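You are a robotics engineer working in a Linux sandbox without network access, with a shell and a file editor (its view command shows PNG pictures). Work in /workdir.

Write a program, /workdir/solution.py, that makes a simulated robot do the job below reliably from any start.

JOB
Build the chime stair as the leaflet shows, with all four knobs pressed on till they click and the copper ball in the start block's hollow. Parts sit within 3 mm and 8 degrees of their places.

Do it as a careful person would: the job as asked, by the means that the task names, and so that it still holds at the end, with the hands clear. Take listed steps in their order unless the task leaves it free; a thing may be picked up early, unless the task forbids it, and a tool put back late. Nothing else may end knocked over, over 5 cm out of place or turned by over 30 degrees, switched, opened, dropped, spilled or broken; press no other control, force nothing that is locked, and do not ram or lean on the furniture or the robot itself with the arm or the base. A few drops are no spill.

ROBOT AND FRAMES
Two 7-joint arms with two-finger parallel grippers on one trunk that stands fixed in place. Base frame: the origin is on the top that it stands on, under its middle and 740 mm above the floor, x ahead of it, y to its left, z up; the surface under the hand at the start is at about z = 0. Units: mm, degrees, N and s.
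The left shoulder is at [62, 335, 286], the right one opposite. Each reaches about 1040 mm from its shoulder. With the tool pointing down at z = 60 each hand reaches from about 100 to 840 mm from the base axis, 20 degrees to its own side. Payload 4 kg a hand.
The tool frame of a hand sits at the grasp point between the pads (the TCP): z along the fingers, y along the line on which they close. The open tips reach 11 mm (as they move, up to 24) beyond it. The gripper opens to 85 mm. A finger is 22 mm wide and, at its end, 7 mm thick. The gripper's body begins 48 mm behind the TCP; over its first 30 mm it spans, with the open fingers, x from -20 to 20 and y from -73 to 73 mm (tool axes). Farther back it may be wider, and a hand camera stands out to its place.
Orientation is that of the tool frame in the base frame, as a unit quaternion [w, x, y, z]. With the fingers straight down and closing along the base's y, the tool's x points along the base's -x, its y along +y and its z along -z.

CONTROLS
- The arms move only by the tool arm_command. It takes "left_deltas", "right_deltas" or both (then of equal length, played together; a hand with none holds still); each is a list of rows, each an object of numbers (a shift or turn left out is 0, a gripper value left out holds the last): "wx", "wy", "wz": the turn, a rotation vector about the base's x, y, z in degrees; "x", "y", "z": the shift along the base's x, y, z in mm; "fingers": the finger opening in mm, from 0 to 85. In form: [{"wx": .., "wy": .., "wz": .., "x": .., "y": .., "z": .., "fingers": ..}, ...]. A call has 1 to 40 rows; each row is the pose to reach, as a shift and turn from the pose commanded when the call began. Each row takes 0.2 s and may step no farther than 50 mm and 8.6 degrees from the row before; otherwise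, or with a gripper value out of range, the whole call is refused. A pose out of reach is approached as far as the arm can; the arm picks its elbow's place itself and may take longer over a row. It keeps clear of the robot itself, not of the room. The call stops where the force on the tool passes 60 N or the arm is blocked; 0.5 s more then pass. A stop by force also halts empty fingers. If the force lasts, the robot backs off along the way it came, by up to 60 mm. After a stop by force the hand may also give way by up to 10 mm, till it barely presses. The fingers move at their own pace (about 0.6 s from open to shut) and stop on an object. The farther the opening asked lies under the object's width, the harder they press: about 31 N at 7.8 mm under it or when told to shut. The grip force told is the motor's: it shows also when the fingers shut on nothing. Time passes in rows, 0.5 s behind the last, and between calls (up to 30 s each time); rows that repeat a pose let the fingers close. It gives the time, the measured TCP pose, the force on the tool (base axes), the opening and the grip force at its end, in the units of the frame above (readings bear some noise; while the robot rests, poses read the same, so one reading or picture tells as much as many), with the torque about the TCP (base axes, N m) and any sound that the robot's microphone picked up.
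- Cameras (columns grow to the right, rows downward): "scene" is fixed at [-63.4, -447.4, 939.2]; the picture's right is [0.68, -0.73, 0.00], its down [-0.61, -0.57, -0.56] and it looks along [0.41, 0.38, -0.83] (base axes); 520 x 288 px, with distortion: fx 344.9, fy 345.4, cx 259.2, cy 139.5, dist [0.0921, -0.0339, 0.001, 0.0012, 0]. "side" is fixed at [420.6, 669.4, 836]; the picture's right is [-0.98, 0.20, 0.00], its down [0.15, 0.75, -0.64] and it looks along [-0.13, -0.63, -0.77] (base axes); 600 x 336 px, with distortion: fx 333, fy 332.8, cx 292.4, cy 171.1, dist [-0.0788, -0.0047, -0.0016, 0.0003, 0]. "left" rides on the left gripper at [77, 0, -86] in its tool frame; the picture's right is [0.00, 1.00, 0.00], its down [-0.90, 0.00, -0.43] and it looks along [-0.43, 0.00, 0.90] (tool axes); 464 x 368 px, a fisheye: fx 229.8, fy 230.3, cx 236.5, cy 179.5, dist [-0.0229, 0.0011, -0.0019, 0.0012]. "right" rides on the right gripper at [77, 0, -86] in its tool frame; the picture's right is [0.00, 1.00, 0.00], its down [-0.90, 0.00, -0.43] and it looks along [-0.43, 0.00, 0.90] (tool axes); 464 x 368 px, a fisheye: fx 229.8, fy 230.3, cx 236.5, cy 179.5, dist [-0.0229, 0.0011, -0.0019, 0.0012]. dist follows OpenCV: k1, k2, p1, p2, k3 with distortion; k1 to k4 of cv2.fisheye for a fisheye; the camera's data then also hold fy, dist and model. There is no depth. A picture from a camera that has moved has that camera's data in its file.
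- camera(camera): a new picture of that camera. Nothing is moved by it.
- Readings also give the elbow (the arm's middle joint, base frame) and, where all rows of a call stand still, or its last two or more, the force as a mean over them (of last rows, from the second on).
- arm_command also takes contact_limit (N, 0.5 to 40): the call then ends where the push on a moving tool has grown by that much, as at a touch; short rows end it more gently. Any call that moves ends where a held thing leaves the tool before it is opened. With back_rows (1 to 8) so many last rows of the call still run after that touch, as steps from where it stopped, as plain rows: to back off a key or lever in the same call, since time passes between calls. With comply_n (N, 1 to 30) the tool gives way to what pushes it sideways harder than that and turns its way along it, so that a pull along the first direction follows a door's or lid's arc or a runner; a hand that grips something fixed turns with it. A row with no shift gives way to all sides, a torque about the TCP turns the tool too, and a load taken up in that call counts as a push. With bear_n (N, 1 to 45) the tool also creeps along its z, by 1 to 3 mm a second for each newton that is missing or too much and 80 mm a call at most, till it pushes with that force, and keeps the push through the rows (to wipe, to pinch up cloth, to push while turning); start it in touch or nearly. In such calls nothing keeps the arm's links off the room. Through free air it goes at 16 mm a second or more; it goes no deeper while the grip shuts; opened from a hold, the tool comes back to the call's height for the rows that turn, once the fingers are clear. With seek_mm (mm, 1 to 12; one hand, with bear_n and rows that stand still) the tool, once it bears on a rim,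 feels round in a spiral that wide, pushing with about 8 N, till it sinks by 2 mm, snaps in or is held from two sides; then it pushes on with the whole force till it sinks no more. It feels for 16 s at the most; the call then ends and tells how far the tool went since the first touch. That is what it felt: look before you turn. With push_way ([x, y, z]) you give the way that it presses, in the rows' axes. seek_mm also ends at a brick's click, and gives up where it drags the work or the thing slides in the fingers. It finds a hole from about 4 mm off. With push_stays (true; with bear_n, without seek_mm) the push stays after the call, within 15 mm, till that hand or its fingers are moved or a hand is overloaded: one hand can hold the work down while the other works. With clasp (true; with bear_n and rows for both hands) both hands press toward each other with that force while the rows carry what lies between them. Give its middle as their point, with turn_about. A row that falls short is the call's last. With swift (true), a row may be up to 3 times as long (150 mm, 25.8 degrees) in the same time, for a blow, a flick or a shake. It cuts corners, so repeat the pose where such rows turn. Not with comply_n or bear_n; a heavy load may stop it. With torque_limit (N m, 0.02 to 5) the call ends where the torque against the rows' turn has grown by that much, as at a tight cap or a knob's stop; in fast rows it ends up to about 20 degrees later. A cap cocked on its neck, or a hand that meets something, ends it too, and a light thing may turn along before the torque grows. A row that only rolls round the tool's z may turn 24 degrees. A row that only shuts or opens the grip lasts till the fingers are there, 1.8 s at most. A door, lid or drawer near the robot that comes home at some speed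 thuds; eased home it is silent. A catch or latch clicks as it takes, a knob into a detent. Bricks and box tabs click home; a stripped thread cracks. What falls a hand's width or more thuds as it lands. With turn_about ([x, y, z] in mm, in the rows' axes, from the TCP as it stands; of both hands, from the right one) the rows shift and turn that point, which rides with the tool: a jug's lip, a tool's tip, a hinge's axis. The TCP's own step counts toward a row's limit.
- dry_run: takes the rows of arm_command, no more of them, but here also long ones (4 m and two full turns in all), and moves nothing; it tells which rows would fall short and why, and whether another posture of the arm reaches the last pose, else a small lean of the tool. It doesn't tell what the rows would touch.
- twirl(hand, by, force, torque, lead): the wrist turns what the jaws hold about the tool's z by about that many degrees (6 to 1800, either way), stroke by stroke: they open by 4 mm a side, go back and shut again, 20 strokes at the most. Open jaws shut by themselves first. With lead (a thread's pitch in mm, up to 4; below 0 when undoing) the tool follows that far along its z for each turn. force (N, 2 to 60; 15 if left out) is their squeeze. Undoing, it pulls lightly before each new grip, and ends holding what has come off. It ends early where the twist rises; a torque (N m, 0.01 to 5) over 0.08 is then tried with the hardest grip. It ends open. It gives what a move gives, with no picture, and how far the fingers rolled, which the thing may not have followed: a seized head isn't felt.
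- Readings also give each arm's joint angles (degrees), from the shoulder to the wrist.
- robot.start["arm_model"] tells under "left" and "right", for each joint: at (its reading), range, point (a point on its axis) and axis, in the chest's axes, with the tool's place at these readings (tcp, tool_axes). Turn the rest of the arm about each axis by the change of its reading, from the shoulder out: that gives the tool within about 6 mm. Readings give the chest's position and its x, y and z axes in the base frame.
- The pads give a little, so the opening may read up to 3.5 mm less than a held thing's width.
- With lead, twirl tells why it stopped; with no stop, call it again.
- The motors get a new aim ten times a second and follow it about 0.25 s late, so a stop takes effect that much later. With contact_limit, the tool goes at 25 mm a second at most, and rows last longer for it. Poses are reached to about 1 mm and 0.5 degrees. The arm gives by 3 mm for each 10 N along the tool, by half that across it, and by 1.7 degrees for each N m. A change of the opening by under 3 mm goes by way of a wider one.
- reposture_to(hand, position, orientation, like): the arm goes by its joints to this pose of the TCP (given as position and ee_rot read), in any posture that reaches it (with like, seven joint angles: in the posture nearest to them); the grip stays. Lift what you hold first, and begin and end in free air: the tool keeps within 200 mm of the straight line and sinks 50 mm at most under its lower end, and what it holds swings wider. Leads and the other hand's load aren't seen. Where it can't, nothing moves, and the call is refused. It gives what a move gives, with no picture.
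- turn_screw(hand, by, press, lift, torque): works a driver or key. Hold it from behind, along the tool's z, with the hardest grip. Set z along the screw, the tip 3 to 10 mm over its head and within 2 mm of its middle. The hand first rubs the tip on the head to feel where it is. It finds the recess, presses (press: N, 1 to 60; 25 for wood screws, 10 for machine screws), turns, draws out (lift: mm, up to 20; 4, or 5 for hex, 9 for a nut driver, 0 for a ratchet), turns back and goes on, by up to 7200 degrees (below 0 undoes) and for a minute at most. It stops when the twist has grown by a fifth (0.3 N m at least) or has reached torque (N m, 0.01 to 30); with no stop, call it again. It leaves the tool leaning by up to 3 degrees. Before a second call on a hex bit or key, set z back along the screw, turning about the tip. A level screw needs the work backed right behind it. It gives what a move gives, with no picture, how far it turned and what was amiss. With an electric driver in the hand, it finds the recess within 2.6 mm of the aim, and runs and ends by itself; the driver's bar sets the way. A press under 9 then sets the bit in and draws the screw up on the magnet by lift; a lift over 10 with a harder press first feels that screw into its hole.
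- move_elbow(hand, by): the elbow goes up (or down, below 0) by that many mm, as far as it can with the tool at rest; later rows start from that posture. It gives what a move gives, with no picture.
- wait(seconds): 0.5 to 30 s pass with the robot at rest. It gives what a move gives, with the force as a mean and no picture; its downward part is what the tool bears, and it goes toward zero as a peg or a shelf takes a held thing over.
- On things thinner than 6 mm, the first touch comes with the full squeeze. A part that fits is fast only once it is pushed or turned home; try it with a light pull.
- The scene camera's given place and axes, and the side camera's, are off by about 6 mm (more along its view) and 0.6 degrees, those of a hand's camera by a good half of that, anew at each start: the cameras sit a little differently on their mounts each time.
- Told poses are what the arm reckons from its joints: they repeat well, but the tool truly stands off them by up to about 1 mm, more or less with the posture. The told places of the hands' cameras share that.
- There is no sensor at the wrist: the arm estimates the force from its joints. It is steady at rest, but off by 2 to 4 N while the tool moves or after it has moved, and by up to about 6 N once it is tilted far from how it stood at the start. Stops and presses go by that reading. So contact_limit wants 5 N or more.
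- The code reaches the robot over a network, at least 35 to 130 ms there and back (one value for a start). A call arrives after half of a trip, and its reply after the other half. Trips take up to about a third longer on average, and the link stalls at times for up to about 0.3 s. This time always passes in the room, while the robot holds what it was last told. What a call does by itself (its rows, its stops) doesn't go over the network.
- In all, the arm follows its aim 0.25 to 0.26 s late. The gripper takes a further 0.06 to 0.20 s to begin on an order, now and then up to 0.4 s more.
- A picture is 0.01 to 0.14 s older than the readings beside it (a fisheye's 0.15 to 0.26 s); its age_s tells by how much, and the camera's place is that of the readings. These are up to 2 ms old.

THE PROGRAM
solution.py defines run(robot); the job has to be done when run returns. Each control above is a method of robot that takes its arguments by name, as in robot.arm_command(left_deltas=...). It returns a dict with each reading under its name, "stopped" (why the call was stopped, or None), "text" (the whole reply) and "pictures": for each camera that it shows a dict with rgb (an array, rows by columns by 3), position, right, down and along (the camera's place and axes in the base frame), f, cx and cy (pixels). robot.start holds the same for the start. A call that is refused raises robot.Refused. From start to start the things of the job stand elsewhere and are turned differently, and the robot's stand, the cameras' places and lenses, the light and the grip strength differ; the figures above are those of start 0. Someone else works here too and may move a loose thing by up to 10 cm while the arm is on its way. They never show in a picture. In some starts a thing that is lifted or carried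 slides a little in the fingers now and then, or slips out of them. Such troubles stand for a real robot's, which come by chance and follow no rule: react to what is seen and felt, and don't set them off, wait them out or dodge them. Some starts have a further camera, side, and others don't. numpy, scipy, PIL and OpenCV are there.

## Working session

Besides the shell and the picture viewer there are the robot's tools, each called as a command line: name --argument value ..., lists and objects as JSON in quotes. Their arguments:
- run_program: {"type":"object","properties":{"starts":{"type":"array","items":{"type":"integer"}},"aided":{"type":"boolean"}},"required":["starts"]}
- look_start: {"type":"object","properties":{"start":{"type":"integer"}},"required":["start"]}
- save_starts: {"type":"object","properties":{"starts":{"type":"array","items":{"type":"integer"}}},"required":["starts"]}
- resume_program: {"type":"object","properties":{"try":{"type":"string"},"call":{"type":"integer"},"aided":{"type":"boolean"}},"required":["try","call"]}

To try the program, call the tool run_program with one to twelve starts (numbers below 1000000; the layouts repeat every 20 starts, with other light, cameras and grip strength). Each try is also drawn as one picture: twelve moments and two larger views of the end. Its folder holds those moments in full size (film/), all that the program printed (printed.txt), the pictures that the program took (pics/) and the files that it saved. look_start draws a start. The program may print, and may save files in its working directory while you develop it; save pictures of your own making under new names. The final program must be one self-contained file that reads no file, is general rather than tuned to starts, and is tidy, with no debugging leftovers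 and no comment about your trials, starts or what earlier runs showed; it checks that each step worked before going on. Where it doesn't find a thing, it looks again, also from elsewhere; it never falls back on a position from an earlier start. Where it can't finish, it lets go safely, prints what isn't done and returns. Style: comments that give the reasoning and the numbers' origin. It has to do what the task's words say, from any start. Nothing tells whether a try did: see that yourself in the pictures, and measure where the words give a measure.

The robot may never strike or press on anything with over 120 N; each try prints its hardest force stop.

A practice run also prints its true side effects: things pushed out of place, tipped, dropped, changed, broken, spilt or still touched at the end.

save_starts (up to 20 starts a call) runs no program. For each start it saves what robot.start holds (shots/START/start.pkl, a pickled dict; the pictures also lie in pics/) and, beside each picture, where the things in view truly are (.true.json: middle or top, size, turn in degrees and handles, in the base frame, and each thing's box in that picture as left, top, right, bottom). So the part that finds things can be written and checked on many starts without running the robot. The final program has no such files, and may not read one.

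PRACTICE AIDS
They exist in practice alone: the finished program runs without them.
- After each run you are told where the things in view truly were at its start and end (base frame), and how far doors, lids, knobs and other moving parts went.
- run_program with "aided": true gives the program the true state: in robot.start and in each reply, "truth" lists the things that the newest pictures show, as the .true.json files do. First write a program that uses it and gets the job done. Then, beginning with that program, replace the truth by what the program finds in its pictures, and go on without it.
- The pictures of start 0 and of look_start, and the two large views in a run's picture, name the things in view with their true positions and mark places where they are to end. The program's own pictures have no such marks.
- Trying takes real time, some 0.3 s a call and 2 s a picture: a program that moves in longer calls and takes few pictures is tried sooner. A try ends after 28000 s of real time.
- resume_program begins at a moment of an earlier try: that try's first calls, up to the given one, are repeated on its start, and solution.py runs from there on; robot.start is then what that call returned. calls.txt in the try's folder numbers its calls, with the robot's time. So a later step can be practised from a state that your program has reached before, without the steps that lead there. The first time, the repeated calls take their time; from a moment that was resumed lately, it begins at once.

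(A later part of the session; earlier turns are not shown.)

```bash
cd /workdir; cat src/e_parts.py; cat src/i_job.py
```

```text
# ---------------------------------------------------------------- parts

# A way to hold a part: the tool's pose in the part's frame, the part's width between the pads,
# their opening as they pass it, and what it costs against the best way. A deep grip is the
# safest, as a part may slide in the fingers; where it leaves them no room at the seat, the part
# is let go `short` above that.
# `tag` is the same for grips that differ only by a turn that leaves the part looking the same.
Grip = collections.namedtuple('Grip', 'T width gap short cost tag')

LEANS = (0, -15, 15, -25, 25, -35, 35, -45, 45)     # about the line on which the fingers close


def bite(lean, depth, aside):
    """How far from the pads' ends they meet a point, if it is `aside` of their middle and their
    lowest corner is `depth` under it. They are 22 wide."""
    lean = math.radians(lean)
    return (depth - 11 * abs(math.sin(lean)) + aside * math.sin(lean)) / math.cos(lean)


def make_grip(tag, point, facing, lean, width, depth, aside=0.0, short=0.0, cost=0.0):
    back = bite(lean, depth, aside) - tip_reach(width)
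    T = downward(*point, facing) @ pose(wy=lean) @ pose(aside, 0, back)
    return Grip(T, width, width + OPEN_BY, short, cost + abs(lean) / 8, tag)


def patch(radius):
    """Points 1 mm apart on a disc."""
    points = np.mgrid[-9:10, -9:10, 0:1].reshape(3, -1).T
    return points[norm(points, axis=1) < radius]


HOLE_SPOTS = patch(5.3)
HOLE = 1.1 * (norm(HOLE_SPOTS, axis=1) < 3)     # 6 wide, and a third as bright as the face round it


class Part:
    """`lead` is how far a part slides home after it first meets its seat."""

    waits_at = None         # the height of its fixture; None for what lies about
    rise = 24               # the last look before the grip is taken from this much higher
    leans = LEANS[:3]       # with which it may be built in
    crown = None            # where closed fingers press it home, if it is let go short of that
    waist = 0.0             # the height of the middle about which a round part may be turned
    core = -1.5             # nothing else can be nearer to its middle, errors allowed for

    # For when it has fallen:
    ups = (Z,)              # those of its directions that can point up as it lies on the table
    looks = None            # how many of these, from the first on, look unlike each other
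    sections = ()           # where the pads can meet it: point, line of closing, width, depths
    steady = True           # it stays upright on the bare table
    asides = (0,)           # how far off their middle they may do so
    flips = [np.eye(4)]     # the turns that leave most or all of its edges as they were
    faces = ()              # the poses of the faces that bear a mark
    spots = mark = None     # points on such a face, and how dark they are
    mark_weight = 1.0

    def __init__(self, name, shape, lead, goal=None):
        self.name, self.shape, self.lead, self.goal = name, shape, lead, goal
        self.rests = [shape.lying(up) for up in self.ups]
        self.T = None                       # where it lies loose, if that is known
        self.sure = False                   # it was seen there clearly, or from two sides
        self.seat = None                    # its pose on the base, once it is built in
        self.grip = None                    # while it is held: how,
        self.taken = self.held = None       # and its pose in the tool's frame, at first and now
        self.last_seen = pose(350)
        self.strayed = False                # it has fallen, and may lie anyhow
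        self.views = []                     # if so, the pictures of it as it lies
        self.takes = []                     # (arm, grip, its pose) of each time it was taken

    def target(self):
        """Its place, in the base's frame."""
        return self.goal

    def grips(self, facings, lean):
        """The grips for taking it upright and building it in."""
        raise NotImplementedError

    def spare_grips(self, T):
        """The grips for moving it or turning it over, as it lies at T. One that is far from its
        middle lets it swing, and one that closes aslant brings the hand close to the table."""
        grips, body, up = [], Solids([(self.shape, np.eye(4))]), T[2, :3]
        for k, (point, line, width, depths) in enumerate(self.sections):
            if abs(up @ line) > 0.75:
                continue
            top = unit(up - (up @ line) * line)
            axes = np.array([np.cross(line, top), line, top]).T
            frame = placed(point, Rotation.from_matrix(axes))
            cost = 4 * abs(up @ line) + (norm(point - self.shape.middle) / 50) ** 2
            for facing, lean, depth, aside in itertools.product(
                    (0, 180), LEANS, depths, self.asides):
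                if (held := bite(lean, depth, aside)) > 1:
                    grip = make_grip((k, facing, lean, aside), (0, 0, 0), facing, lean, width,
                                     depth, aside, cost=cost + abs(aside) / 8 + 6 / (1 + held))
                    grip = grip._replace(T=frame @ grip.T)
                    if body.clearance(apply(grip.T, hand_shape(grip.gap).skin), 3) >= 3:
                        grips.append(grip)
        return grips

    def evidence(self, T, views, others):
        """What speaks for a pose besides its edges. It was last seen like that: a long part rolls
        over easily, but hardly goes end over end. Its mark shows: from afar that keeps a quarter
        of its strength, and a blank face gives under a tenth."""
        total, solids = -turned(T, self.last_seen) / 4500, Solids(others)
        if (long := self.shape.long) is not None:
            total += 0.05 * (T[:3, :3] @ long) @ (self.last_seen[:3, :3] @ long)
        for view, face in itertools.product(views, self.faces * (self.mark is not None)):
            shades = [view.shade(self.spots + shift, T @ face, solids) for shift in patch(1.5)]
            if all(shade is not None for shade in shades):
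                mark, far = self.mark - self.mark.mean(), norm(view.eye - (T @ face)[:3, 3])
                strength = (np.array(shades) @ mark).max() / (mark @ mark)
                total += self.mark_weight * (strength - 0.15) * (200 / far) ** 2
        return total

    def alike(self, T):
        """Of the poses that look just like T, the nearest to that in which it was last seen."""
        return T

    def grudge(self, arm, grip):
        """What a grip costs for being like those that went wrong where the part now lies."""
        def same(bad):
            return norm((grip.T - bad.T)[:3, 3]) < 3 and abs(grip.T[:3, 1] @ bad.T[:3, 1]) > 0.9

        return sum((arm is other) + 4 * same(bad) for other, bad, T in self.takes
                   if apart(T, self.T) < 5 and turned(T, self.T) < 8)


class Stringer(Part):
    waits_at, rise = TRAY_FLOOR, 48
    ups = (Z, Y, -Y)
    sections = [(((k - 2.5) * 27.1, 0, step_top(k) / 2 + 6), Z, step_top(k) + 12, (4.5,))
                for k in (5, 4, 2)]         # from its underside to the tip of a pin
    sections += [((x, 0, z), Y, 12, (16, 8)) for x, z in ((-13.5, 34), (-54, 46), (40, 18))]

    def __init__(self, groove):
        super().__init__('stringer', stringer_shape(), BASE_TOP - SEAT, groove)

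    def grips(self, facings, lean):
        """Over its centre of mass; the camera sees more of it from the low end."""
        return [make_grip((facing, lean), (-13.5, 0, 34), facing, lean, 12, 16, cost=facing / 180)
                for facing in (0, 180)]


class Bar(Part):
    waits_at, crown = RAILS, (0, 0, 5)
    ups, looks = (Z, X, -X, -Z), 2
    flips = turns_about((0, 0, 2.5), 180 * X, 180 * Y, 180 * Z)
    faces, spots = [pose(z=5)], patch(8.3)          # its letter is learned when it is taken

    def __init__(self, colour, stringers):
        self.step, self.stringers = list(BAR_COLOURS).index(colour), stringers
        super().__init__(colour + ' bar', bar_shape(self.step, *BAR_COLOURS[colour]), 12 - WASHER)
        end = BAR_LENGTHS[self.step] / 2 - 3
        self.sections = [((0, y, 2.5), *across) for y in np.linspace(-end, end, 9)
                         for across in ((X, 22, (8, 4, 1.3)), (Z, 5, (9, 3)))]

    def target(self):
        pin = ((self.step - 2.5) * 27.1, 0, step_top(self.step) + WASHER)
        right, left = sorted((apply(s.seat, pin) for s in self.stringers), key=lambda p: p[1])
        return pose(*(left + right) / 2, wz=bearing(left - right) - 90)

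    def grips(self, facings, lean):
        """One finger comes down over the next lower bar, which is 3 mm under this one."""
        return [make_grip((facing, lean, under), (0, 0, 2.5), facing, lean, 22, 2.5 + under,
                          short=max(0, under - 1.2), cost=(7 - under) / 2)
                for facing in (90, -90) for under in (7, 1, -1.2)]


class EndPiece(Part):
    """The start block or the end box. Each has two posts for the fences."""

    def __init__(self, name, shape, x, length, height, post):
        on_posts = (-POST - 3, 0, -length / 2 - abs(post[0]))      # and on the far edge of its top
        self.ups = (Z, X, -X, Y, -Y, unit(on_posts * np.array([np.sign(-post[0]), 1, 1])))
        super().__init__(name, shape, BASE_TOP - SEAT, pose(x, 0, SEAT))
        self.length, self.height, self.post = length, height, post
        self.depth = min(height - 9, 24)
        self.rise = self.depth + 14
        self.flips = turns_about((0, 0, height / 2), 180 * X, 180 * Y, 180 * Z, 90 * Z, -90 * Z)
        self.sections = [((0, 0, z), *across, (18, 12, 4)) for z in np.arange(14, height - 5, 22)
                         for across in ((X, length), (Y, 50))]

    def collar(self, side):
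        """The foot of one of its posts, in the base's frame."""
        return apply(self.seat, (self.post[0], 16 * side, self.post[1]))

    def grips(self, facings, lean):
        """The camera sees it best from outside the stair. In place there is no room for a finger
        between it and the bars, so a grip along its length (tag None) serves only to move it."""
        point, depth = (0, 0, self.height - self.depth / 2), self.depth / 2
        outward = bearing(self.goal[:3, 3])
        across = [make_grip((turn, lean), point, outward + turn, lean, 50, depth, cost=turn / 180)
                  for turn in (0, 180)]
        return across + [make_grip(None, point, facing, lean, self.length, depth)
                         for facing in (90, 270)]


class Fence(Part):
    waits_at, rise, crown = 10.0, 30, (0, 0, 40)
    ups, steady = (RAIL[:3, 2], Y, -Y), False
    sections = [(apply(RAIL, x * X), line, 8, (5.5,))
                for x in (-73, -50, -25, 0, 25, 50, 73) for line in RAIL[:3, 1:3].T]
    sections += [(eye + 7 * Z, line, 14, (5.5, 3)) for eye in EYES for line in (Y, Z)]
    flips = [RAIL @ pose(wx=roll) @ inv(RAIL) for roll in range(0, 360, 90)]
    faces, spots, mark = EYE_FACES, HOLE_SPOTS, HOLE
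    mark_weight = 0.04      # the holes look alike from above and from below

    def __init__(self, side, block, box):
        super().__init__('fence', fence_shape(), POST)
        self.side, self.block, self.box = side, block, box
        self.eyes = fence_shape()
        self.eyes.edges = self.eyes.edges[np.abs(self.eyes.edges[:, 0]) > 90]

    def evidence(self, T, views, others):
        """Only the eyes tell on which side the rail lies, so their edges count once more."""
        share, = fit(views, [(self.eyes, Guess(T, [0.1] * 6))], others, reaches=(1.5,))
        return share + super().evidence(T, views, others)

    def alike(self, T):
        return T @ RAIL @ pose(wy=180 * (T[:3, 0] @ self.last_seen[:3, 0] < 0)) @ inv(RAIL)

    def target(self):
        high, low = self.block.collar(self.side), self.box.collar(self.side)
        return pose(*((high + low) / 2)[:2], low[2], wz=bearing(low - high))

    def grips(self, facings, lean):
        """Over the middle of a bar, so that the tips clear the next higher one, and off the
        rail's middle towards the camera, so that this sees an eye from above."""
        return [make_grip((facing, lean, depth), apply(RAIL, x * X), facing, lean, 8, depth - 0.4,
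                          short=max(0, depth - 5), cost=(14 - depth) / 2)
                for x, facing in ((14, 0), (-14, 180)) for depth in (14, 9.5, 4.5)
                if bite(lean, depth, 0) > 4]


class Round(Part):
    """A part that can be taken from any side. `shoulder` is how far above its waist the pads
    still find its full width."""

    core = 4.5

    def grips(self, facings, lean):
        """Off-centre and shallow grips are for when it lies against something, or the hand has
        to lean. Less than 2.5 mm on the pads would be within the errors of arm and camera."""
        grips = []
        for depth, aside in itertools.product(self.depths, (0, -4, 4, -5.5, 5.5, -7, 7)):
            margin = bite(lean, depth, aside) + self.shoulder
            cost = abs(aside) / 4 + 5 * (1 - margin / (self.depths[0] + self.shoulder))
            tag = (depth, aside, lean if self.shoulder else 0)
            grips += [make_grip(tag, self.waist * Z, facing, lean, self.width, depth, aside,
                                self.short(depth), cost) for facing in facings if margin > 2.5]
        return grips

    def short(self, depth):
        return 0

    def alike(self, T):
        return T @ pose(wz=heading(inv(T) @ self.last_seen))


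class Ball(Round):
    width, waist, shoulder, depths = 12.7, 6.35, 0, (5.0, 3.2)
    leans = LEANS[:1]

    def __init__(self, block):
        super().__init__('ball', Sphere(self.waist, COPPER), HOLLOW)
        self.block = block

    def target(self):
        return self.block.seat @ pose(-12, 0, self.block.height - HOLLOW)

    def short(self, depth):
        """The tips stop 1 mm over the block."""
        return depth - self.waist + HOLLOW + 1


class Knob(Round):
    width, waist, shoulder, depths = 15, 9.0, 4, (7.5, 4.5, 1.0)
    ups, looks = (Z, *map(spoke, range(0, 360, 30)), -Z), 2
    sections = [((0, 0, 6.5), spoke(angle), 15, (6, 5)) for angle in range(0, 180, 30)]
    sections += [((0, 0, 6.5), Z, 13, (6,))]
    asides = (0, -4, 4, -7, 7)
    flips = turns_about((0, 0, 6.5), 180 * Y)
    faces, spots, mark = [pose(wx=180)], HOLE_SPOTS, HOLE

    def __init__(self, piece, side):
        super().__init__('knob', knob_shape(), POST - EYE_HEIGHT)
        self.piece, self.side = piece, side

    def target(self):
        return pose(*self.piece.collar(self.side) + EYE_HEIGHT * Z)

    def evidence(self, T, views, others):
        """On its side, its ends are in the shade and the hole hardly shows. A wrong guess comes
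        out as soon as it stands, so the first one is kept."""
        if self.T is not None and abs(T[2, 2]) < 0.7 and abs(self.T[2, 2]) < 0.7:
            return T[:3, 2] @ self.T[:3, 2]
        return super().evidence(T, views, others)


# ---------------------------------------------------------------- the job
< truncated lines 300-328 >
        part.T, part.grip, part.taken, part.views, arm.load = None, put, part.held, [], part

    def take(self, arm, part, grip, put):
        part.takes.append((arm, grip, part.T))
        self.travel(arm, backed(part.T @ grip.T, part.rise + 40), grip.gap)
        self.scene.sight(part, arm.look(), thorough=True)
        arm.descend(backed(part.T @ grip.T, part.rise))
        self.scene.sight(part, arm.look())
        goal = part.T @ grip.T
        part.takes[-1] = (arm, grip, part.T)
        if arm.room_to_grip(goal, grip, self.obstacles(arm, part)) < 0.3:
            raise Trouble('the fingers have no room')
        self.grasp(arm, part, goal, way_up(goal), grip, put)
        arm.glide(16 * Z, step=4)

    def drag(self, arm, part, press, place):
        """The rubber tips hold a part better than the table does. It has to be found anew."""
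        self.travel(arm, backed(part.T @ press.T, 60), 50)
        self.scene.sight(part, arm.look())
        goal, shift = part.T @ press.T, (place - part.T)[:3, 3] * (X + Y)
        part.T, part.last_seen, part.strayed = None, place, True
        arm.move(backed(goal, 12), fingers=0, step=8, contact_limit=10)
        arm.move(raised(goal, -6), step=1.2, contact_limit=6)
        arm.glide(shift, step=5, bear_n=6, push_way=[0, 0, -1])
        arm.glide(40 * way_up(goal), step=10)

    def hand_over(self, giver, meeting, grip):
        """The other hand measures the part, which may have slid down, and takes it with `grip`."""
        scene, taker, part = self.scene, self.other(giver), giver.load
        self.travel(giver, meeting @ inv(part.held))
        T, views = giver.T @ part.held, []
        start = T @ grip.T @ pose(z=-REACH_IN)
        self.travel(taker, start, grip.gap)
        others = scene.everything() + [(hand_shape(round(giver.gap)), giver.T)]
        try:
            for back in (REACH_IN, part.rise + 10):
                taker.descend(T @ grip.T @ pose(z=-back))
                views.append(taker.look())
                starts = [pose(*slid * giver.T[:3, 2]) @ T for slid in (0, 6, 12)]
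                share, found = max((scene.refit(part.shape, guess, views, others, IN_HAND)
                                    for guess in starts), key=by_first)
                note('in hand', round(share, 2), numbers(inv(T) @ found))  #DBG
                shown(views[-1], [(part.shape, found)], others)  #DBG
                if share < SEEN:
                    raise Trouble('the other hand does not see it')
                T = found
            self.grasp(taker, part, T @ grip.T, -(T @ grip.T)[:3, 2], grip, grip)
        except Trouble:
            taker.move(start)
            raise
        giver.let_go(-giver.T[:3, 2])
        return taker

    def set_down(self, arm, place, grip):
        """Lower the held part till it or a finger tip touches, and let go."""
        part, goal = arm.load, place @ grip.T
        goal[:3, 3] += apply(place, part.waist * Z) - apply(goal @ part.held, part.waist * Z)
        self.travel(arm, goal)
        arm.move(raised(goal, 16), step=5, contact_limit=10)
        arm.trim(raised(goal, 16)[:3, 3], within=0.6)
        arm.move(raised(goal, -2), step=1.2, contact_limit=7)
        part.T = part.last_seen = pose(*(arm.T - goal)[:2, 3]) @ place
        part.sure = not part.strayed
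        arm.let_go(way_up(goal))

    # ---- building a part in

    def find_stair(self, view, part, T):
        """The stair's pose as the arm has to reckon it in this posture; `part` is at T."""
        scene, stair = self.scene, self.scene.stair(part)
        others = scene.around() + [(part.shape, T)]
        work = Guess(scene.base, WORK)
        best = (*fit([view], [(stair, work)], others), work.T)
        note('stair', round(best[0], 2), work.strayed())  #DBG
        if best[0] < SEEN:                  # the base lies loose, and may have been shifted
            for T in view.sweep(base_shape(), scene.base[:2, 3], 120, 0):
                share, T = scene.refit(stair, T, [view], others, WORK, True)
                note('stair elsewhere', round(share, 2), numbers(inv(scene.base) @ T))  #DBG
                best = max(best, (share - 0.1, T), key=by_first)
        if best[0] < 0.3:
            raise Trouble('the stair was lost from sight')
        before, scene.base = scene.base, levelled(best[1], 0)
        if apart(scene.base, before) > 8 or turned(scene.base, before) > 4:
            raise Trouble('the stair has been moved')
        return best[1]

    def line_up(self, arm):
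        """Measure the held part and the stair in one picture. Gives the pose of the part's seat.
        One picture hardly shows the part's distance, so it is taken to sit as it was gripped,
        unless it matches clearly better after sliding down or swinging between the fingers."""
        scene, part, view = self.scene, arm.load, arm.look()
        work = self.find_stair(view, part, view.tool @ part.held)
        others = scene.around() + [(scene.stair(), work)]
        T = view.tool @ part.taken
        pads = pose(*apply(view.tool, (tip_reach(arm.gap) - 8) * Z), wz=heading(view.tool))
        turns = not isinstance(part, Round)

        def trial(slid, swung, spread):
            start = raised(pads @ pose(wy=swung) @ inv(pads) @ T, -slid)
            spread = np.multiply(spread, [1] * 3 + [1 if turns else 0.1] * 3)
            guess = Guess(start, spread, inv(T) @ pads)
            share, = fit([view], [(part.shape, guess)], others, reaches=(6, 4, 2.5, 1.5, 1.5))
            return share - slid / 500, guess.T

        def slides(swings):
            return [trial(slid, swung, (0.1 + slid / 20, 0.5, 2, 0.3, 2, 0.3))
                    for slid in range(0, 25, 4) for swung in swings]

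        # The freer fit gains up to 0.1 from glare alone; a slide of 3 mm gains 0.2.
        share, found = trial(0, 0, (0.5, 0.5, 0.4, 0.3, 0.4, 0.3))
        trials = [(share + (0.13 if turns else 0.05), found), *slides([0])]
        if turns and max(trials, key=by_first)[0] < SURE:
            trials += slides((-14, -7, 7, 14))
        share, found = max(trials, key=by_first)
        note('line_up', round(share, 2), 'load', numbers(inv(pads) @ found @ inv(T) @ pads), 'off', numbers(inv(work @ part.target()) @ found))  #DBG
        shown(view, [(scene.stair(), work), (part.shape, found)], scene.around())  #DBG
        part.held = inv(view.tool) @ found
        return work @ part.target()

    def insert(self, arm, shift):
        """Bring the held part down into its seat, aiming off by `shift` along the tool's level
        axes. Tells whether it went in."""
        part = arm.load
        seat = self.line_up(arm)
        above = pose(*apply(pose(wz=heading(arm.T)), [*shift, part.lead + 2])) @ seat
        arm.move(above @ inv(part.held))
        arm.trim(above[:3, 3], part.held[:3, 3])

        def height():
            return (arm.T @ part.held)[2, 3] - seat[2, 3]

        # Where the fingers have no room at the seat they stop short; else it is pushed home.
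        drop = height() + 2
        if part.grip.short:
            drop = min(drop, arm.T[2, 3] - (seat @ part.grip.T)[2, 3] - part.grip.short)
        end = max(0, height() - drop)
        note('aligned', numbers(inv(seat) @ arm.T @ part.held), 'end', round(end, 1))  #DBG
        arm.glide(-drop * Z, step=1.2, contact_limit=7)
        note('descended', numbers(inv(seat) @ arm.T @ part.held))  #DBG
        if not isinstance(part, Knob):
            # With one end on a rim it stops half as high as with both. The height is good to 2 mm.
            return height() < end + np.clip((part.lead - end) / 2, 1.5, 2 + np.abs(shift).max())
        if not arm.clicked and height() < part.lead - 2:
            arm.glide(-(height() + 6) * Z, step=1.2, contact_limit=25)
        return arm.clicked

    def build_in(self, arm):
        scene, part = self.scene, arm.load
        seat = scene.base @ part.target()
        self.travel(arm, raised(seat, part.lead + 20) @ inv(part.held))
        arm.descend(raised(self.line_up(arm), part.lead + 6) @ inv(part.held))
        if not any(self.insert(arm, shift) for shift in AIMS):
            part.strayed = True             # it may not be the way round that it seemed
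            raise Trouble('it would not go in')
        try:
            part.seat = part.target()
            arm.let_go(Z)
            if not self.inspect(arm, part):
                raise Trouble('it is not seated')
        except Trouble:
            part.seat, part.last_seen, part.strayed = None, seat, True
            raise

    def press(self, arm, part, seat):
        """Press a part home with the closed fingers. Tells by how much it stands too high."""
        skin, solids = hand_shape(0).skin, Solids([(part.shape, seat)])
        goal = arm.T.copy()
        goal[:3, 3] += apply(seat, part.crown) + 15 * Z - apply(arm.T, tip_reach(0) * Z)
        while solids.clearance(apply(goal, skin), 1) > 0.1:
            goal = raised(goal, -0.2)
        if not arm.move(raised(goal, 14), fingers=0, step=5, contact_limit=10):
            arm.glide(-17 * Z, step=1.2, contact_limit=7)
        height = arm.T[2, 3] - goal[2, 3]
        note('felt', arm.T[:3, 3] - goal[:3, 3], arm.force)  #DBG
        arm.glide(55 * Z, step=12, fingers=part.grip.gap)
        return height

    def looks_seated(self, part, view):
        """See whether a part is in its place, and just where: the next ones go by that."""
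        scene, target = self.scene, part.target()
        work = self.find_stair(view, part, scene.base @ target)
        # What has been pressed is known to be down; the others may stand with one end on a rim.
        guess = Guess(work @ target, (1, 1, 0.3, 0.1, 0.1, 1) if part.crown else (1, 1, 2, 1, 2, 1))
        share, = fit([view], [(part.shape, guess)], scene.around() + [(scene.stair(part), work)])
        note('inspect', part.name, round(share, 2), guess.strayed())  #DBG
        shown(view, [(scene.stair(part), work), (part.shape, guess.T)], scene.around())  #DBG
        miss = apply(guess.T, part.shape.skin) - apply(work @ target, part.shape.skin)
        # It can't sink through its seat: where it seems too low, the stair seems too near.
        if share < 0.4 or max(np.abs(miss[:, :2]).max(), miss[:, 2].max()) > 2.5:
            return False
        part.seat = levelled(inv(work) @ guess.T, target[2, 3])
        return True

    def inspect(self, arm, part):
        """A knob has proved itself by its click. In doubt, look again from elsewhere."""
        if isinstance(part, Knob):
            return True
        seat = self.scene.base @ part.seat
        if part.crown is not None and abs(self.press(arm, part, seat)) > 2:
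            return False
        return (self.looks_seated(part, arm.look())
                or any(self.looks_seated(part, view) for view in self.view_from(*seat[:2, 3])))

    # ---- the whole

    def put_back(self):
        """A part that is still held goes back to where it was taken from. One that has changed
        hands goes to a free place, or else to where it was at first."""
        for arm in self.arms:
            if part := arm.load:
                taker, grip, place = part.takes[-1]
                if taker is not arm:
                    grip = part.grip
                    place = next(Planner(self, part).landings(arm, grip, 0), part.takes[0][2])
                self.set_down(arm, place, grip)

    def advance(self, part):
        """Make the next move with a part."""
        scene = self.scene
        self.put_back()
        self.make_sure(part)
        try:
            _, arm, take, put, place, meeting = Planner(self, part).plan()
        except Trouble:                     # what is in the way may have been measured wrongly
            for other, T in itertools.product(scene.parts, (part.T, scene.base @ part.target())):
                other.sure = other.sure and (other.T is None or apart(other.T, T) > 130)
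            raise
        note('plan', part.name, arm.side, round(_, 1), numbers(take.T), take.tag, *([] if meeting is None else ['meeting', numbers(meeting)]), None if place is None else numbers(place), *(['DRAG', (place - part.T)[:2, 3]] if put is None else []))  #DBG
        if put is None:
            self.drag(arm, part, take, place)
            return
        self.take(arm, part, take, put if meeting is None else take)
        if meeting is not None:
            arm = self.hand_over(arm, meeting, put)
        if place is None:
            self.build_in(arm)
        else:
            self.set_down(arm, place, take)

    def install(self, part):
        for _ in range(TRIES):
            try:
                self.advance(part)
            except Trouble as trouble:
                print(f'The {part.name}: {trouble}.')
                note('TROUBLE', part.name, trouble)  #DBG
            if part.seat is not None:
                return
        raise Hopeless(f'the {part.name} could not be built in')

    def review(self):
        """A later step may have shaken an earlier part: look from over each end and the middle.
        The bars hide the stringers. Only the ball can be put back with the fences on."""
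        scene = self.scene
        missed = [part for part in scene.parts if not isinstance(part, Stringer)]
        for x in (-115, 115, 0):
            for view in self.view_from(*apply(scene.base, x * X)[:2]) if missed else []:
                missed = [part for part in missed if not self.looks_seated(part, view)]
        for part in missed:
            part.seat, part.last_seen, part.strayed = None, scene.base @ part.seat, True
        if scene.ball in missed:
            self.install(scene.ball)

    def build(self):
        self.survey()
        for part in self.scene.parts:
            if part.seat is not None: continue  #DBG
            checkpoint(self, part)  #DBG
            self.install(part)
        self.review()

    def lay_down(self):
        """The last resort for a part that can't be put back: straight down till it touches."""
        for arm in self.arms:
            if arm.load:
                arm.glide(-arm.T[2, 3] * Z, step=5, contact_limit=7)
                arm.let_go(Z)

    def finish(self):
        for step in (self.put_back, self.lay_down,
                     lambda: self.park(self.left), lambda: self.park(self.right)):
            try:
                step()
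            except Trouble as trouble:
                print(f'While clearing the hands: {trouble}.')
        missing = [part.name for part in self.scene.parts if part.seat is None]
        print('Not in place: ' + ', '.join(missing) if missing else 'The chime stair is built.')


def run(robot):
    builder = Builder(robot)
    try:
        builder.build()
    except Exception as error:              # whatever it is, the hands must let go and get clear
        print(f'Stopping: {error}.')
        if isinstance(error, Enough): raise  #DBG
        note(traceback.format_exc())  #DBG
    builder.finish()
```

```bash
cd /workdir; tail -8 src/f_scene.py; sed -n 1,36p src/g_move.py; sed -n 1,32p src/i_job.py; cat src/d_arm.py
```

```text
        return max(trials, key=lambda entry: entry[0] + part.evidence(entry[1], views, others))[1]

    def is_ruled_out(self, part, T, share):
        """One bad picture doesn't outweigh a clear one; two do."""
        count = sum(name == part.name and apart(T, at) < 10 for name, at in self.ruled_out)
        return count > (share > SURE)


# ---------------------------------------------------------------- moving about

CRUISE = 140.0          # an empty hand stays this high: the finished stair stands 127 tall
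HEADROOM = 20.0         # under what is carried; it may slide down in the fingers by half of that


class Mover:
    """Moves the arms over the table. One waits aside while the other works."""

    def __init__(self, robot):
        self.scene = Scene()
        self.left, self.right = self.arms = Arm(robot, 'left'), Arm(robot, 'right')

    def other(self, arm):
        return self.right if arm is self.left else self.left

    def parking(self, arm):
        """Out of the other arm's way, and with a view of its own tray."""
        if arm is self.left:
            return downward(370, max(self.scene.base[1, 3] + 380, 400), 260, -90)
        return downward(330, min(self.scene.base[1, 3] - 360, -330), 260, 90)

    def obstacles(self, arm, without=None, now=False):
        """What an arm has to keep clear of: right now, or once the other one is parked."""
        other = self.other(arm)
        if other.parked or not now:
            body = other.body(self.parking(other), idle_hand_shape())
        else:
            body = other.body(other.T, hand_shape(round(other.gap)))
            if other.load:
                body.append((other.load.shape, other.T @ other.load.held))
        return Solids(self.scene.everything(without) + body)

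    def park(self, arm):
        if not arm.parked and not arm.load:
            self.cross(arm, self.parking(arm), 85)
# ---------------------------------------------------------------- the job

TRIES = 14              # for each part; each detour and each turning over counts as one

# The seats have half a mm to one of play. A part that stops on a rim is lifted and tried again,
# then beside that, chiefly along the camera's line of sight. Sliding it would drag the base.
AIMS = ((0, 0), (0, 0), (1.2, 0), (-1.2, 0), (0, 0.9), (0, -0.9), (2.4, 0), (-2.4, 0))


class Builder(Finder):

    # ---- taking a part

    @staticmethod
    def grasp(arm, part, goal, away, grip, put):
        """Come in against the direction `away` till the tool is at `goal`, and grip."""
        arm.move(pose(*(part.rise - 3) * away) @ goal)
        if not arm.descend(goal, step=3):
            arm.trim(goal[:3, 3], within=0.8)
        arm.fingers(grip.width - SQUEEZE)
        if not arm.holds(grip, slack=1.2):
            arm.fingers(grip.gap)
            part.sure = False
            raise Trouble('the grip missed')
        # The pads centre it and turn it square; along them it stays where it was. A round part
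        # is from now on thought of as turned to suit the grip with which it is put in place.
        x, _, z, _, wy, _ = numbers(inv(arm.T) @ goal)
        miss, waist = pose(x, 0, z, wy=wy), part.waist * Z
        part.held = miss @ inv(put.T)
        part.held[:3, 3] += apply(miss @ inv(grip.T), waist) - apply(part.held, waist)
        part.T, part.grip, part.taken, part.views, arm.load = None, put, part.held, [], part

# ---------------------------------------------------------------- arms

class Trouble(Exception):
    """A step didn't go as planned."""


class Hopeless(Exception):
    """Trying again wouldn't help."""


# From the robot's arm model: the links from shoulder to elbow, to wrist, to TCP.
UPPER_ARM, FOREARM, HAND = 421.0, 314.5, 310.0

OPEN_BY = 13            # the fingers pass a part this much wider than it is,
TIGHT = 6               # or only this much, where there is no room for that
SQUEEZE = 8             # asking for this much less than the width gives the full 31 N


def downward(x, y, z, facing):
    """The tool pointing down, with its camera on the side that `facing` tells."""
    return pose(x, y, z, wz=facing) @ pose(wx=180)


def way_up(T):
    """The direction in which a hand comes and goes: as upright as can be along its pads."""
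    return unit(Z - T[2, 1] * T[:3, 1])


def backed(T, distance):
    return pose(*distance * way_up(T)) @ T


class Arm:
    def __init__(self, robot, side):
        self.robot, self.side = robot, side
        self.sign = 1 if side == 'left' else -1
        self.shoulder = np.array([60.0, 330 * self.sign, 286])
        self.mount = Guess(np.eye(4), [4] * 3 + [0.5] * 3)
        self.load = None                    # the part in its fingers
        self.parked = True
        self.read(robot.start)

    def read(self, reply):
        w, x, y, z = reply[self.side + '_ee_rot']
        self.T = placed(reply[self.side + '_position'], Rotation.from_quat([x, y, z, w]))
        self.gap = reply[self.side + '_finger_gap']
        self.clicked = bool(re.search('heard:.*(snap|click)', reply['text']))
        self.force = np.array(reply[self.side + '_contact_force'])  #DBG
        log(self, reply)  #DBG
        if self.load and not self.holds(self.load.grip):
            self.load.last_seen, self.load.strayed = self.T @ self.load.held, True
            self.load = None
            self.fingers(self.gap + OPEN_BY)    # else the robot stops the next move for the loss
            raise Trouble('it slipped out of the fingers')
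        return reply.get('stopped')

    def call(self, control, **arguments):
        """Use one of the robot's controls. Tells why it stopped early, if it did."""
        try:
            return self.read(getattr(self.robot, control)(**arguments))
        except self.robot.Refused as refusal:
            raise Trouble(f'the robot refused a move ({refusal})') from None

    def holds(self, grip, slack=2.5):
        """The pads give, so the opening reads up to 3.5 mm under the width."""
        return -4.5 < self.gap - grip.width < slack

    def posture(self, T):
        """The joint angles for a pose with the elbow straight up, where it is clear of the
        walls and the work; None if that needs a joint within a few degrees of its end."""
        wrist = T[:3, 3] - HAND * T[:3, 2] - self.shoulder
        cosine = (wrist @ wrist - UPPER_ARM ** 2 - FOREARM ** 2) / (2 * UPPER_ARM * FOREARM)
        if not -0.8 < cosine < 0.93:
            return None
        elbow = math.acos(cosine)
        lift = (math.atan2(math.hypot(*wrist[:2]), wrist[2])
                - math.atan2(FOREARM * math.sin(elbow), UPPER_ARM + FOREARM * cosine))
        swing, lift, elbow = np.degrees([math.atan2(wrist[1], wrist[0]), lift, elbow])
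        R = (pose(wz=swing) @ pose(wy=lift + elbow))[:3, :3].T @ T[:3, :3]
        twist, bend, roll = np.degrees([math.atan2(R[1, 2], R[0, 2]), math.acos(R[2, 2]),
                                        math.atan2(R[2, 1], -R[2, 0])])
        s = self.sign
        joints = np.array([-s * swing, lift, 0, elbow, s * twist, bend, wrap(s * roll + 180)])
        if abs(swing) > 130 or abs(twist) > 110 or not 12 < bend < 112 or abs(joints[6]) > 166:
            return None
        return joints

    def links(self, joints):
        """The poses of upper arm, forearm and tool: the inverse of posture()."""
        swing, lift, _, elbow, twist, bend, roll = joints
        s = self.sign
        upper = pose(*self.shoulder, wz=-s * swing) @ pose(wy=lift)
        fore = upper @ pose(z=UPPER_ARM, wy=elbow)
        wrist = fore @ pose(z=FOREARM, wz=s * twist) @ pose(wy=bend)
        return upper, fore, wrist @ pose(z=HAND, wz=s * roll - 180)

    def body(self, T, hand):
        """The arm with its tool at T, as (shape, pose) pairs."""
        joints = self.posture(T)
        links = [] if joints is None else self.links(joints)
        return [(hand, T), *zip(map(link_shape, (UPPER_ARM, FOREARM)), links)]

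    def room(self, T, gap, solids, enough):
        """The hand's clearance at T and on the way down to it, up to `enough`."""
        if self.posture(T) is None or self.posture(raised(T, 120)) is None:
            return -math.inf
        skin = apply(T, hand_shape(round(gap)).skin)
        # The tips may come close to what is under them. A leaning hand may be under a bar's end.
        for height in (1.5, 20, 50) if tilt(T) > 160 else (1.5, *range(10, 80, 10)):
            if enough > 0:
                enough = solids.clearance(skin + height * way_up(T), enough)
        return enough

    def room_to_grip(self, T, grip, solids):
        """The same for the open hand and for the nearly shut one, which must catch nothing else."""
        room = self.room(T, grip.gap, solids, 3.0)
        skin = apply(backed(T, 1.5), hand_shape(round(grip.width + 3)).skin)
        return solids.clearance(skin, room) if room > 0 else room

    def command(self, rows, fingers=None, **options):
        keys = ('x', 'y', 'z', 'wx', 'wy', 'wz')
        grip = {} if fingers is None else {'fingers': float(fingers)}
        options[self.side + '_deltas'] = [dict(zip(keys, map(float, row)), **grip) for row in rows]
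        note('cmd', len(rows), np.round(rows[-1], 2), fingers, {k: v for k, v in options.items() if 'deltas' not in k})  #DBG
        return self.call('arm_command', **options)

    def glide(self, shift, turn=(0, 0, 0), step=25.0, **options):
        """A straight move in rows of at most `step` mm, and one more to settle."""
        count = min(39, max(1, math.ceil(norm(shift) / step), math.ceil(norm(turn) / 8)))
        rows = [np.r_[shift, turn] * min(k / count, 1) for k in range(1, count + 2)]
        return self.command(rows, **options)

    def move(self, goal, **options):
        """Rows count from the pose that was last asked for. If something had held the tool off
        that, it takes a second move, and a careful one, to get there."""
        for _ in range(2):
            turn = Rotation.from_matrix(goal[:3, :3] @ self.T[:3, :3].T).as_rotvec(degrees=True)
            stopped = self.glide(goal[:3, 3] - self.T[:3, 3], turn, **options)
            if stopped or norm(goal[:3, 3] - self.T[:3, 3]) < 6:
                return stopped
            options['contact_limit'] = 10
        raise Trouble('the arm fell short')

    def descend(self, goal, step=5):
        """Go down to where nothing should be, ready to stop at a touch."""
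        stopped = self.move(goal, step=step, contact_limit=10)
        if stopped and norm(goal[:3, 3] - self.T[:3, 3]) > 2.5:
            raise Trouble('something is in the way')
        return stopped

    def trim(self, position, point=(0, 0, 0), within=0.3):
        """Friction in the joints leaves the tool half a mm off or more. Nudge it until `point`,
        which rides with it, is at `position`."""
        for _ in range(4):
            miss = position - apply(self.T, point)
            if norm(miss[:2]) < within and abs(miss[2]) < 0.8:
                return
            self.glide(0.7 * miss)

    def swing(self, goal):
        """Go by the joints. Unlike long rows, this doesn't let the elbow wander off."""
        x, y, z, w = Rotation.from_matrix(goal[:3, :3]).as_quat().tolist()
        note('swing', numbers(goal)[:3].round(), round(heading(goal)), self.posture(goal).round())  #DBG
        stopped = self.call('reposture_to', hand=self.side, position=goal[:3, 3].tolist(),
                            orientation=[w, x, y, z], like=self.posture(goal).tolist())
        if stopped:
            raise Trouble(stopped)

    def fingers(self, gap):
        self.command(np.zeros((2, 6)), fingers=np.clip(gap, 0, 85))

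    def let_go(self, away):
        """Open the fingers by less than they took to pass the part, and draw them clear."""
        self.load = None
        self.fingers(self.gap + OPEN_BY - 3)
        self.glide(55 * away, step=12)

    def look(self):
        """The arm creeps on for a moment after a move, and a picture is a quarter second old."""
        self.call('wait', seconds=0.5)
        picture = self.robot.camera(camera=self.side)['pictures'][self.side]
        view = View(picture, self.T[:3, 3], self.mount, self.gap)
        keep(view, self, picture)  #DBG
        self.T = view.tool
        return view
```

```bash
cd /workdir; cat dev/t_loc.py; cat dev/t_fall.py | head -40; cat dev/x_fall.py; cat dev/t.py; cat dev/ed.py
```

```text
# t_loc.py KIND[,KIND] [v] [ids]: replay episodes (part lying still) of aided fall runs against the truth
exec(open('/workdir/dev/falls15.py').read().split("if __name__")[0])
def episodes(batches):
    out=[]
    for d in sorted(sum([glob.glob(f'/workdir/runs/{b}_*') for b in batches],[])):
        run=d.split('/')[-1]; k=None; n=None; cur=None; at=None
        for l in open(d+'/log.txt'):
            if l.startswith('====='): k=int(l.split()[1]); cur=None; at=None
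            elif l.startswith('DROP'): at=np.array([float(x) for x in l[l.index('[')+1:l.index(']')].split()]); first=True; last=at[:3]
            elif l.startswith('   view'): n=int(l.split()[1])
            elif l.startswith(('locate','glimpses')) and at is not None:
                ts=tr(run,n,NAMES[k].split()[0]); seated=[t for t in ts if k in(13,14,15,16) and t[0][2] in (122,65,64,121) and t[1]==0]
                ts=[t for t in ts if t not in seated]
                if k in (1,12):     # leave out the twin that is built in
                    b=builder(run,k); c=apply(b.scene.base@b.scene.parts[k-1].seat,b.scene.parts[k-1].shape.middle); ts=[t for t in ts if norm(np.array(t[0])-c)>6]
                if k in (0,11):
                    b=builder(run,k); p=b.scene.parts[k+1]; c=apply(p.T,p.shape.middle); ts=[t for t in ts if norm(np.array(t[0])-c)>6] or ts
                if not ts or k>14: continue
                t=min(ts,key=lambda t:norm(np.array(t[0])-last)); last=np.array(t[0])
                if cur and norm(np.array(cur['truth'][0])-t[0])<2.5 and abs(cur['truth'][1]-t[1])<4:
                    if n not in cur['views']: cur['views'].append(n)
                else:
                    cur=dict(run=run,k=k,views=[n],truth=t,at=at,first=first); out.append(cur); first=False
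    return out
try: EP=pickle.load(open('/workdir/dev/episodes.pkl','rb'))
except Exception: EP=episodes(['015']); pickle.dump(EP,open('/workdir/dev/episodes.pkl','wb'))
def setup(e):
    run,k=e['run'],e['k']; b=builder(run,k); sc=b.scene; p=sc.parts[k]
    if isinstance(p,Bar):
        n=int([l for l in open(f'/workdir/runs/{run}/log.txt').read().split(f'===== {k} ')[1].split('DROP')[0].split('\n') if l.startswith('   view')][-1].split()[1])
        p.mark=rv(run,n).shade(p.spots,rshown(run,n)[0][0][1]@p.faces[0],Solids([]))
    p.takes=[(b.left,None,p.T)]; p.last_seen=pose(*e['at']); p.T=None; p.strayed=True
    return b,sc,p
def verdict(p,T,t):
    if T is None: return 'LOST'
    d=norm(apply(T,p.shape.middle)-t[0]); dt=abs(tilt(T)-t[1]); dy=abs(wrap(heading(T)-t[2]))
    if isinstance(p,Fence) and dy>90: dt=abs(180-tilt(T)-t[1]); dy=180-dy
    if not p.shape.period or tilt(T)>60 and abs(T[2,0])>.8: dy=0
    if isinstance(p,Ball): dt=0
    return ('ok ' if d<4 and dt<16 and dy<12 else 'BAD ')+'%.1f/%.0f/%.0f'%(d,dt,dy)
if __name__=='__main__':
    DEV['offline']=True; ids=[int(a) for a in sys.argv[2:] if a.isdigit()]
    if 'v' in sys.argv: DEV['log']=sys.stdout
    for i,e in enumerate(EP):
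        if ids and i not in ids or not ids and not any(s in NAMES[e['k']] for s in sys.argv[1].split(',')): continue
        b,sc,p=setup(e); V=[rv(e['run'],n).without(sc.everything()) for n in e['views'][:5]]; t0=time.time(); t=e['truth']
        if 'list' in sys.argv: print(i,e['run'][-2:],p.name,e['views'],t); continue
        G=sc.glimpses(p,V[0],*((V[0].tool[:2,3],240) if e['first'] else (np.array(t[0]),45)))
        near=[j for j,g in enumerate(G) if norm((apply(g[1],p.shape.middle)-t[0])[:2])<25]
        out='%d %s %s v%d %s rank %s/%.2f:'%(i,e['run'][-2:],p.name,e['views'][0],(np.round(t[0]).astype(int).tolist(),t[1]),near[0] if near else None,G[near[0]][0] if near else 0)
        if near:
            T=G[near[0]][1]
            if not e['first'] and p.shape.long is not None: p.last_seen=pose(*t[0],wz=t[2])@pose(wx=t[1]*(60<t[1]<120))
            for n in range(min(2,len(V)),len(V)+1):
                p.views=V[:n]; R=sc.locate(p,T); out+=' | '+verdict(p,R,t)
                if R is not None: T=p.last_seen=R
        print(out,'%.0fs'%(time.time()-t0),flush=True)
exec(open('/workdir/dev/t.py').read())
from drops import drops
class Fake:
    def __init__(s): s.start=pickle.load(open('/workdir/shots/0/start.pkl','rb'))
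def builder(run,k):
    b=Builder(Fake()); restore(b,pickle.load(open(f'/workdir/runs/{run}/state_{k:02d}.pkl','rb'))); return b
cases=[(d['run'],0,d['k'],d['views'],d['truth']) for d in drops()]
cases+=[('011_start23',8,8,[61,62],None),('011_start30',8,8,[57,58],None),('011_start25',12,12,[80,79],None),('011_start28',2,2,[24,25],None),('011_start23',6,6,[44,45],None)]
if __name__=='__main__':
  ims=[]; DEV['offline']=True
  if 'v' in sys.argv: DEV['log']=sys.stdout
  for i,(run,st,k,ns,t) in enumerate(cases):
    if [a for a in sys.argv[1:] if a.isdigit()] and str(i) not in sys.argv: continue
    b=builder(run,st); sc=b.scene; p=sc.parts[k]; V=[rv(run,n) for n in ns]; t0=time.time()
    if p.faces and p.mark is None:
        n=ns[0]-(1 if run[:3]=='012' else 2); p.mark=rv(run,n).shade(p.spots,rshown(run,n)[0][0][1]@p.faces[0],Solids([]))
    p.last_seen=p.T; p.T=None
    G=sc.glimpses(p,V[0],V[0].tool[:2,3],240); out='%d %s %s glimpses %s'%(i,run,p.name,[round(float(g[0]),2) for g in G[:3]]); T=G[0][1]
    for n in range(2,len(V)+1):
        p.views=V[:n]; T=sc.locate(p,T)
        if T is None: out+=' LOST'; break
        out+=' -> %s tilt %.0f'%(apply(T,p.shape.middle).round(),tilt(T))
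    print(out,t and (t['centre'],t['tilt']),'%.0fs'%(time.time()-t0),flush=True)
    if T is not None: ims.append(overlay(V[-1],[(p.shape,T)],k=-210,others=sc.everything(p)))
  save(mont(ims,6))
# deliberate drops at a random point of the ordinary route, then the normal recovery; some with a forced drag first
def fall_test(b):
    s = b.scene; b.survey(); seed = int(abs(s.base[0, 3]) * 1000) % 99991; rng = np.random.default_rng(seed)
    todo = set(rng.choice(17, CONFIG.get('drops', 6), replace=False).tolist()); forced = set(); note('TO DROP', sorted(todo))
    plain, plan = Builder.build_in, Planner.plan
    def build_in(b, arm):
        part = arm.load; k = s.parts.index(part)
        if k not in todo or part.strayed: return plain(b, arm)
        todo.remove(k); goal = raised(s.base @ part.target(), part.lead + 20) @ inv(part.held)
        R = b.route(arm, goal, np.vstack([hand_shape(round(arm.gap)).skin, apply(part.held, part.shape.skin)]))[:-1]
        L = np.cumsum([0] + [apart(a, c) for a, c in zip(R, R[1:])]); at = rng.uniform(0.05, 1) * L[-1]; i = np.searchsorted(L, at)
        arm.move(R[0])
        for T in R[1:i]: arm.swing(T)
        a, c = arm.posture(R[i - 1]), arm.posture(R[i]); arm.swing(arm.links(a + (c - a) * (at - L[i - 1]) / (L[i] - L[i - 1]))[2])
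        part.last_seen, part.strayed, arm.load = arm.T @ part.held, True, None; note('DROP', k, numbers(part.last_seen))
        way = unit(R[i][:3, 3] - R[i - 1][:3, 3]) * [1, 1, 0]
        arm.command([np.r_[way * 4 * j + j * Z, 0, 0, 0] for j in (1, 2, 3)], fingers=min(85, part.grip.width + 10))
        if rng.random() < CONFIG.get('drag', 0): forced.add(k)
        raise Trouble('dropped on purpose')
    def forced_plan(P):
        k = s.parts.index(P.part)
        if k in forced and P.part.T[2, 3] < 40:
            forced.remove(k); best = P.drag()
            if best.arm: return best
        return plan(P)
    Builder.build_in, Planner.plan = build_in, forced_plan
    for k, part in enumerate(s.parts):
        checkpoint(b, part)
        try: b.install(part)
        except Hopeless as t:
            note('GAVE UP', k, t)
            if k in (0, 1, 8, 9, 11, 12): break
            part.seat = part.target() if part.T is None else None; part.sure = True
Builder.build = fall_test
import sys,glob,json,time,pickle; sys.path.insert(0,'/workdir/dev')
for f in sorted(glob.glob('/workdir/src/[a-y]_*.py')): exec(compile(open(f).read(),f,'exec'))
CONFIG={}
from PIL import Image
from truths import truth
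np.set_printoptions(suppress=True,linewidth=180,precision=2)
def loadpic(f):
    d=json.load(open(f[:-4]+'.json')); d['rgb']=np.array(Image.open(f).convert('RGB')); return d
def save(a,name='a',k=1):
    im=Image.fromarray(np.clip(a,0,255).astype(np.uint8))
    if k!=1: im=im.resize((int(im.width*k),int(im.height*k)),Image.LANCZOS)
    im.save('/workdir/pics/'+name+'.png')
def mont(ims,cols):
    H=max(i.shape[0] for i in ims); W=max(i.shape[1] for i in ims); rows=(len(ims)+cols-1)//cols
    M=np.zeros((H*rows,W*cols,3),np.uint8)
    for k,i in enumerate(ims): M[(k//cols)*H:(k//cols)*H+i.shape[0],(k%cols)*W:(k%cols)*W+i.shape[1]]=np.clip(i,0,255)
    return M
def toolpose(rep,side):
    q=rep[side+'_ee_rot']; T=np.eye(4); T[:3,:3]=Rotation.from_quat([*q[1:],q[0]]).as_matrix(); T[:3,3]=rep[side+'_position']; return T
def views(run,mounts=None,gap=85):
    import re,os
    fs=[f for f in sorted(glob.glob(f'/workdir/runs/{run}/pics/*.png')) if not f.split('/')[-1].startswith('000_') and f.endswith(('left.png','right.png'))]
    mounts=mounts or {s:Guess(np.eye(4),[4]*3+[.5]*3) for s in ('left','right')}; out=[]; P=[]
    if run[:3] in ('005','006'):
        num=lambda t:np.array([float(x) for x in t.split()])
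        for l in open(f'/workdir/runs/{run}/log.txt'):
            m=re.match(r'(.) (post|to \[(.*?)\]) err \[(.*?)\]',l)
            if m: P.append((num(m[3]) if m[3] else np.array([370,230 if m[1]=='l' else -230,260]))+num(m[4]))
        P=[P[k] for k in [0,1,2,3,4,5,6,8,10,11,12,13,15]]
    for i,f in enumerate(fs):
        p=loadpic(f); s=f.split('_')[-1][:-4]; A=np.array([p['right'],p['down'],p['along']]).T
        v=View(p,P[i] if P else p['position']-A@CAMERA[:3,:3].T@CAMERA[:3,3],mounts[s],gap); v.side=s; v.file=f; out.append(v)
    return out
def calviews(s):
    cal=pickle.load(open('/workdir/dev/cal.pkl','rb'))[s]
    return views(SURVEY[s] if s else '003_start0',{k:Guess(cal[i],[.3]*3+[.05]*3) for i,k in enumerate(('left','right'))}),cal
def rgb_of(v): return np.sqrt(v.light*255).round().astype(np.uint8)
def overlay(v,placed,k=3,pad=12,reach=1.5,others=(),crop=True,mask=False):
    pts=[]
    for i,(sh,T) in enumerate(placed):
        P,n,o,w=v.find_edges(sh,T,Solids([*others,*placed[:i],*placed[i+1:]]),reach); pts+=list(zip(v.project(P),o,w))
    uv=np.array([p[0] for p in pts]).reshape(-1,2)
    lo,hi=(np.clip(uv.min(0)-pad,0,[463,367]).astype(int),np.clip(uv.max(0)+pad,0,[464,368]).astype(int)) if crop and len(uv) else (np.array([0,0]),np.array([464,368]))
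    im=rgb_of(v)
    if mask: im[(cv2.morphologyEx(v.free,cv2.MORPH_GRADIENT,np.ones((2,2),np.uint8))>0)]=(255,255,0)
    if k<0: k=-k/max(hi-lo)
    im=cv2.resize(im[lo[1]:hi[1],lo[0]:hi[0]],None,fx=k,fy=k,interpolation=cv2.INTER_CUBIC)
    for p,o,w in pts: cv2.circle(im,tuple(np.round((p-lo+.5)*k-.5).astype(int).tolist()),1,(0,0,255) if w<.25 else (0,255,255) if abs(o)<.7 else (255,0,0),-1)
    return im
def grid(v,T,u0,u1,v0,v1,k=6,tick=10):
    u,w=np.meshgrid(np.arange(u0,u1,1/k),np.arange(v1,v0,-1/k)); im=v.sample(rgb_of(v),v.project(apply(T,np.dstack([u,w,0*u]))),cv2.INTER_CUBIC); ov=im.copy()
    for a in range(int(np.ceil(u0/tick))*tick,int(u1)+1,tick): cv2.line(ov,(int((a-u0)*k),0),(int((a-u0)*k),9999),(0,255,255)); cv2.putText(im,str(a),(int((a-u0)*k)+1,10),0,.35,(255,0,0))
    for a in range(int(np.ceil(v0/tick))*tick,int(v1)+1,tick): cv2.line(ov,(0,int((v1-a)*k)),(9999,int((v1-a)*k)),(0,255,255)); cv2.putText(im,str(a),(1,int((v1-a)*k)-2),0,.35,(255,0,0))
    return (im*.8+ov*.2).astype(np.uint8)
SURVEY={int(r.split('start')[1]):r.split('/')[-1] for r in glob.glob('/workdir/runs/00[56]_*')}
def rv(run,n):
    d=pickle.load(open(f'/workdir/runs/{run}/view_{n:03d}.pkl','rb')); v=View(d['picture'],d['tcp'],Guess(d['mount'],[.3]*3+[.05]*3),d['gap']); v.side=d['side']; v.number=n; return v
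def rshown(run,n):
    d=pickle.load(open(f'/workdir/runs/{run}/shown_{n:03d}.pkl','rb')); out=[]
    for key in ('placed','others'):
        L=[]
        for e,so,r,c,T in d[key]:
            s=Sphere(r,COPPER) if r else Shape(convex=c); s.solids=so
            if e is not None: s.edges=e
            L.append((s,T))
        out.append(L)
    return out
def show(run,ns,cols=2,k=1.4,crop=False,raw=False):
    import os; ims=[]
    for n in ns:
        v=rv(run,n)
        if not raw and os.path.exists(f'/workdir/runs/{run}/shown_{n:03d}.pkl'):
            P,O=rshown(run,n); im=overlay(v,P,k=k,others=O,crop=crop)
        else: im=cv2.resize(rgb_of(v),None,fx=abs(k) if k>0 else 1,fy=abs(k) if k>0 else 1,interpolation=cv2.INTER_CUBIC)
        cv2.putText(im,str(n),(4,16),0,.6,(255,0,255),2); ims.append(im)
    save(mont(ims,cols))
def tr(run,n,name):
    return [(t['centre'],t['tilt'],t['yaw']) for t in pickle.load(open(f'/workdir/runs/{run}/view_{n:03d}.pkl','rb'))['truth'] or [] if name in t['name']]
def crop(run,n,P,half=60,k=3):
    v=rv(run,n); c=v.project(np.array([P],float))[0]; im=cv2.getRectSubPix(rgb_of(v),(2*half,2*half),tuple(map(float,c))); im=cv2.resize(im,None,fx=k,fy=k,interpolation=cv2.INTER_CUBIC); cv2.putText(im,run[-2:]+':'+str(n),(4,16),0,.6,(255,0,255),2); return im
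def sub(p,a,b,c=1):
    p='/workdir/src/'+p; s=open(p).read(); assert a in s,(p,a[:80]); open(p,'w').write(s.replace(a,b,c))
def between(p,a,z,b):
    p='/workdir/src/'+p; s=open(p).read(); i=s.index(a); j=s.index(z,i) if z else len(s); open(p,'w').write(s[:i]+b+s[j:])
```

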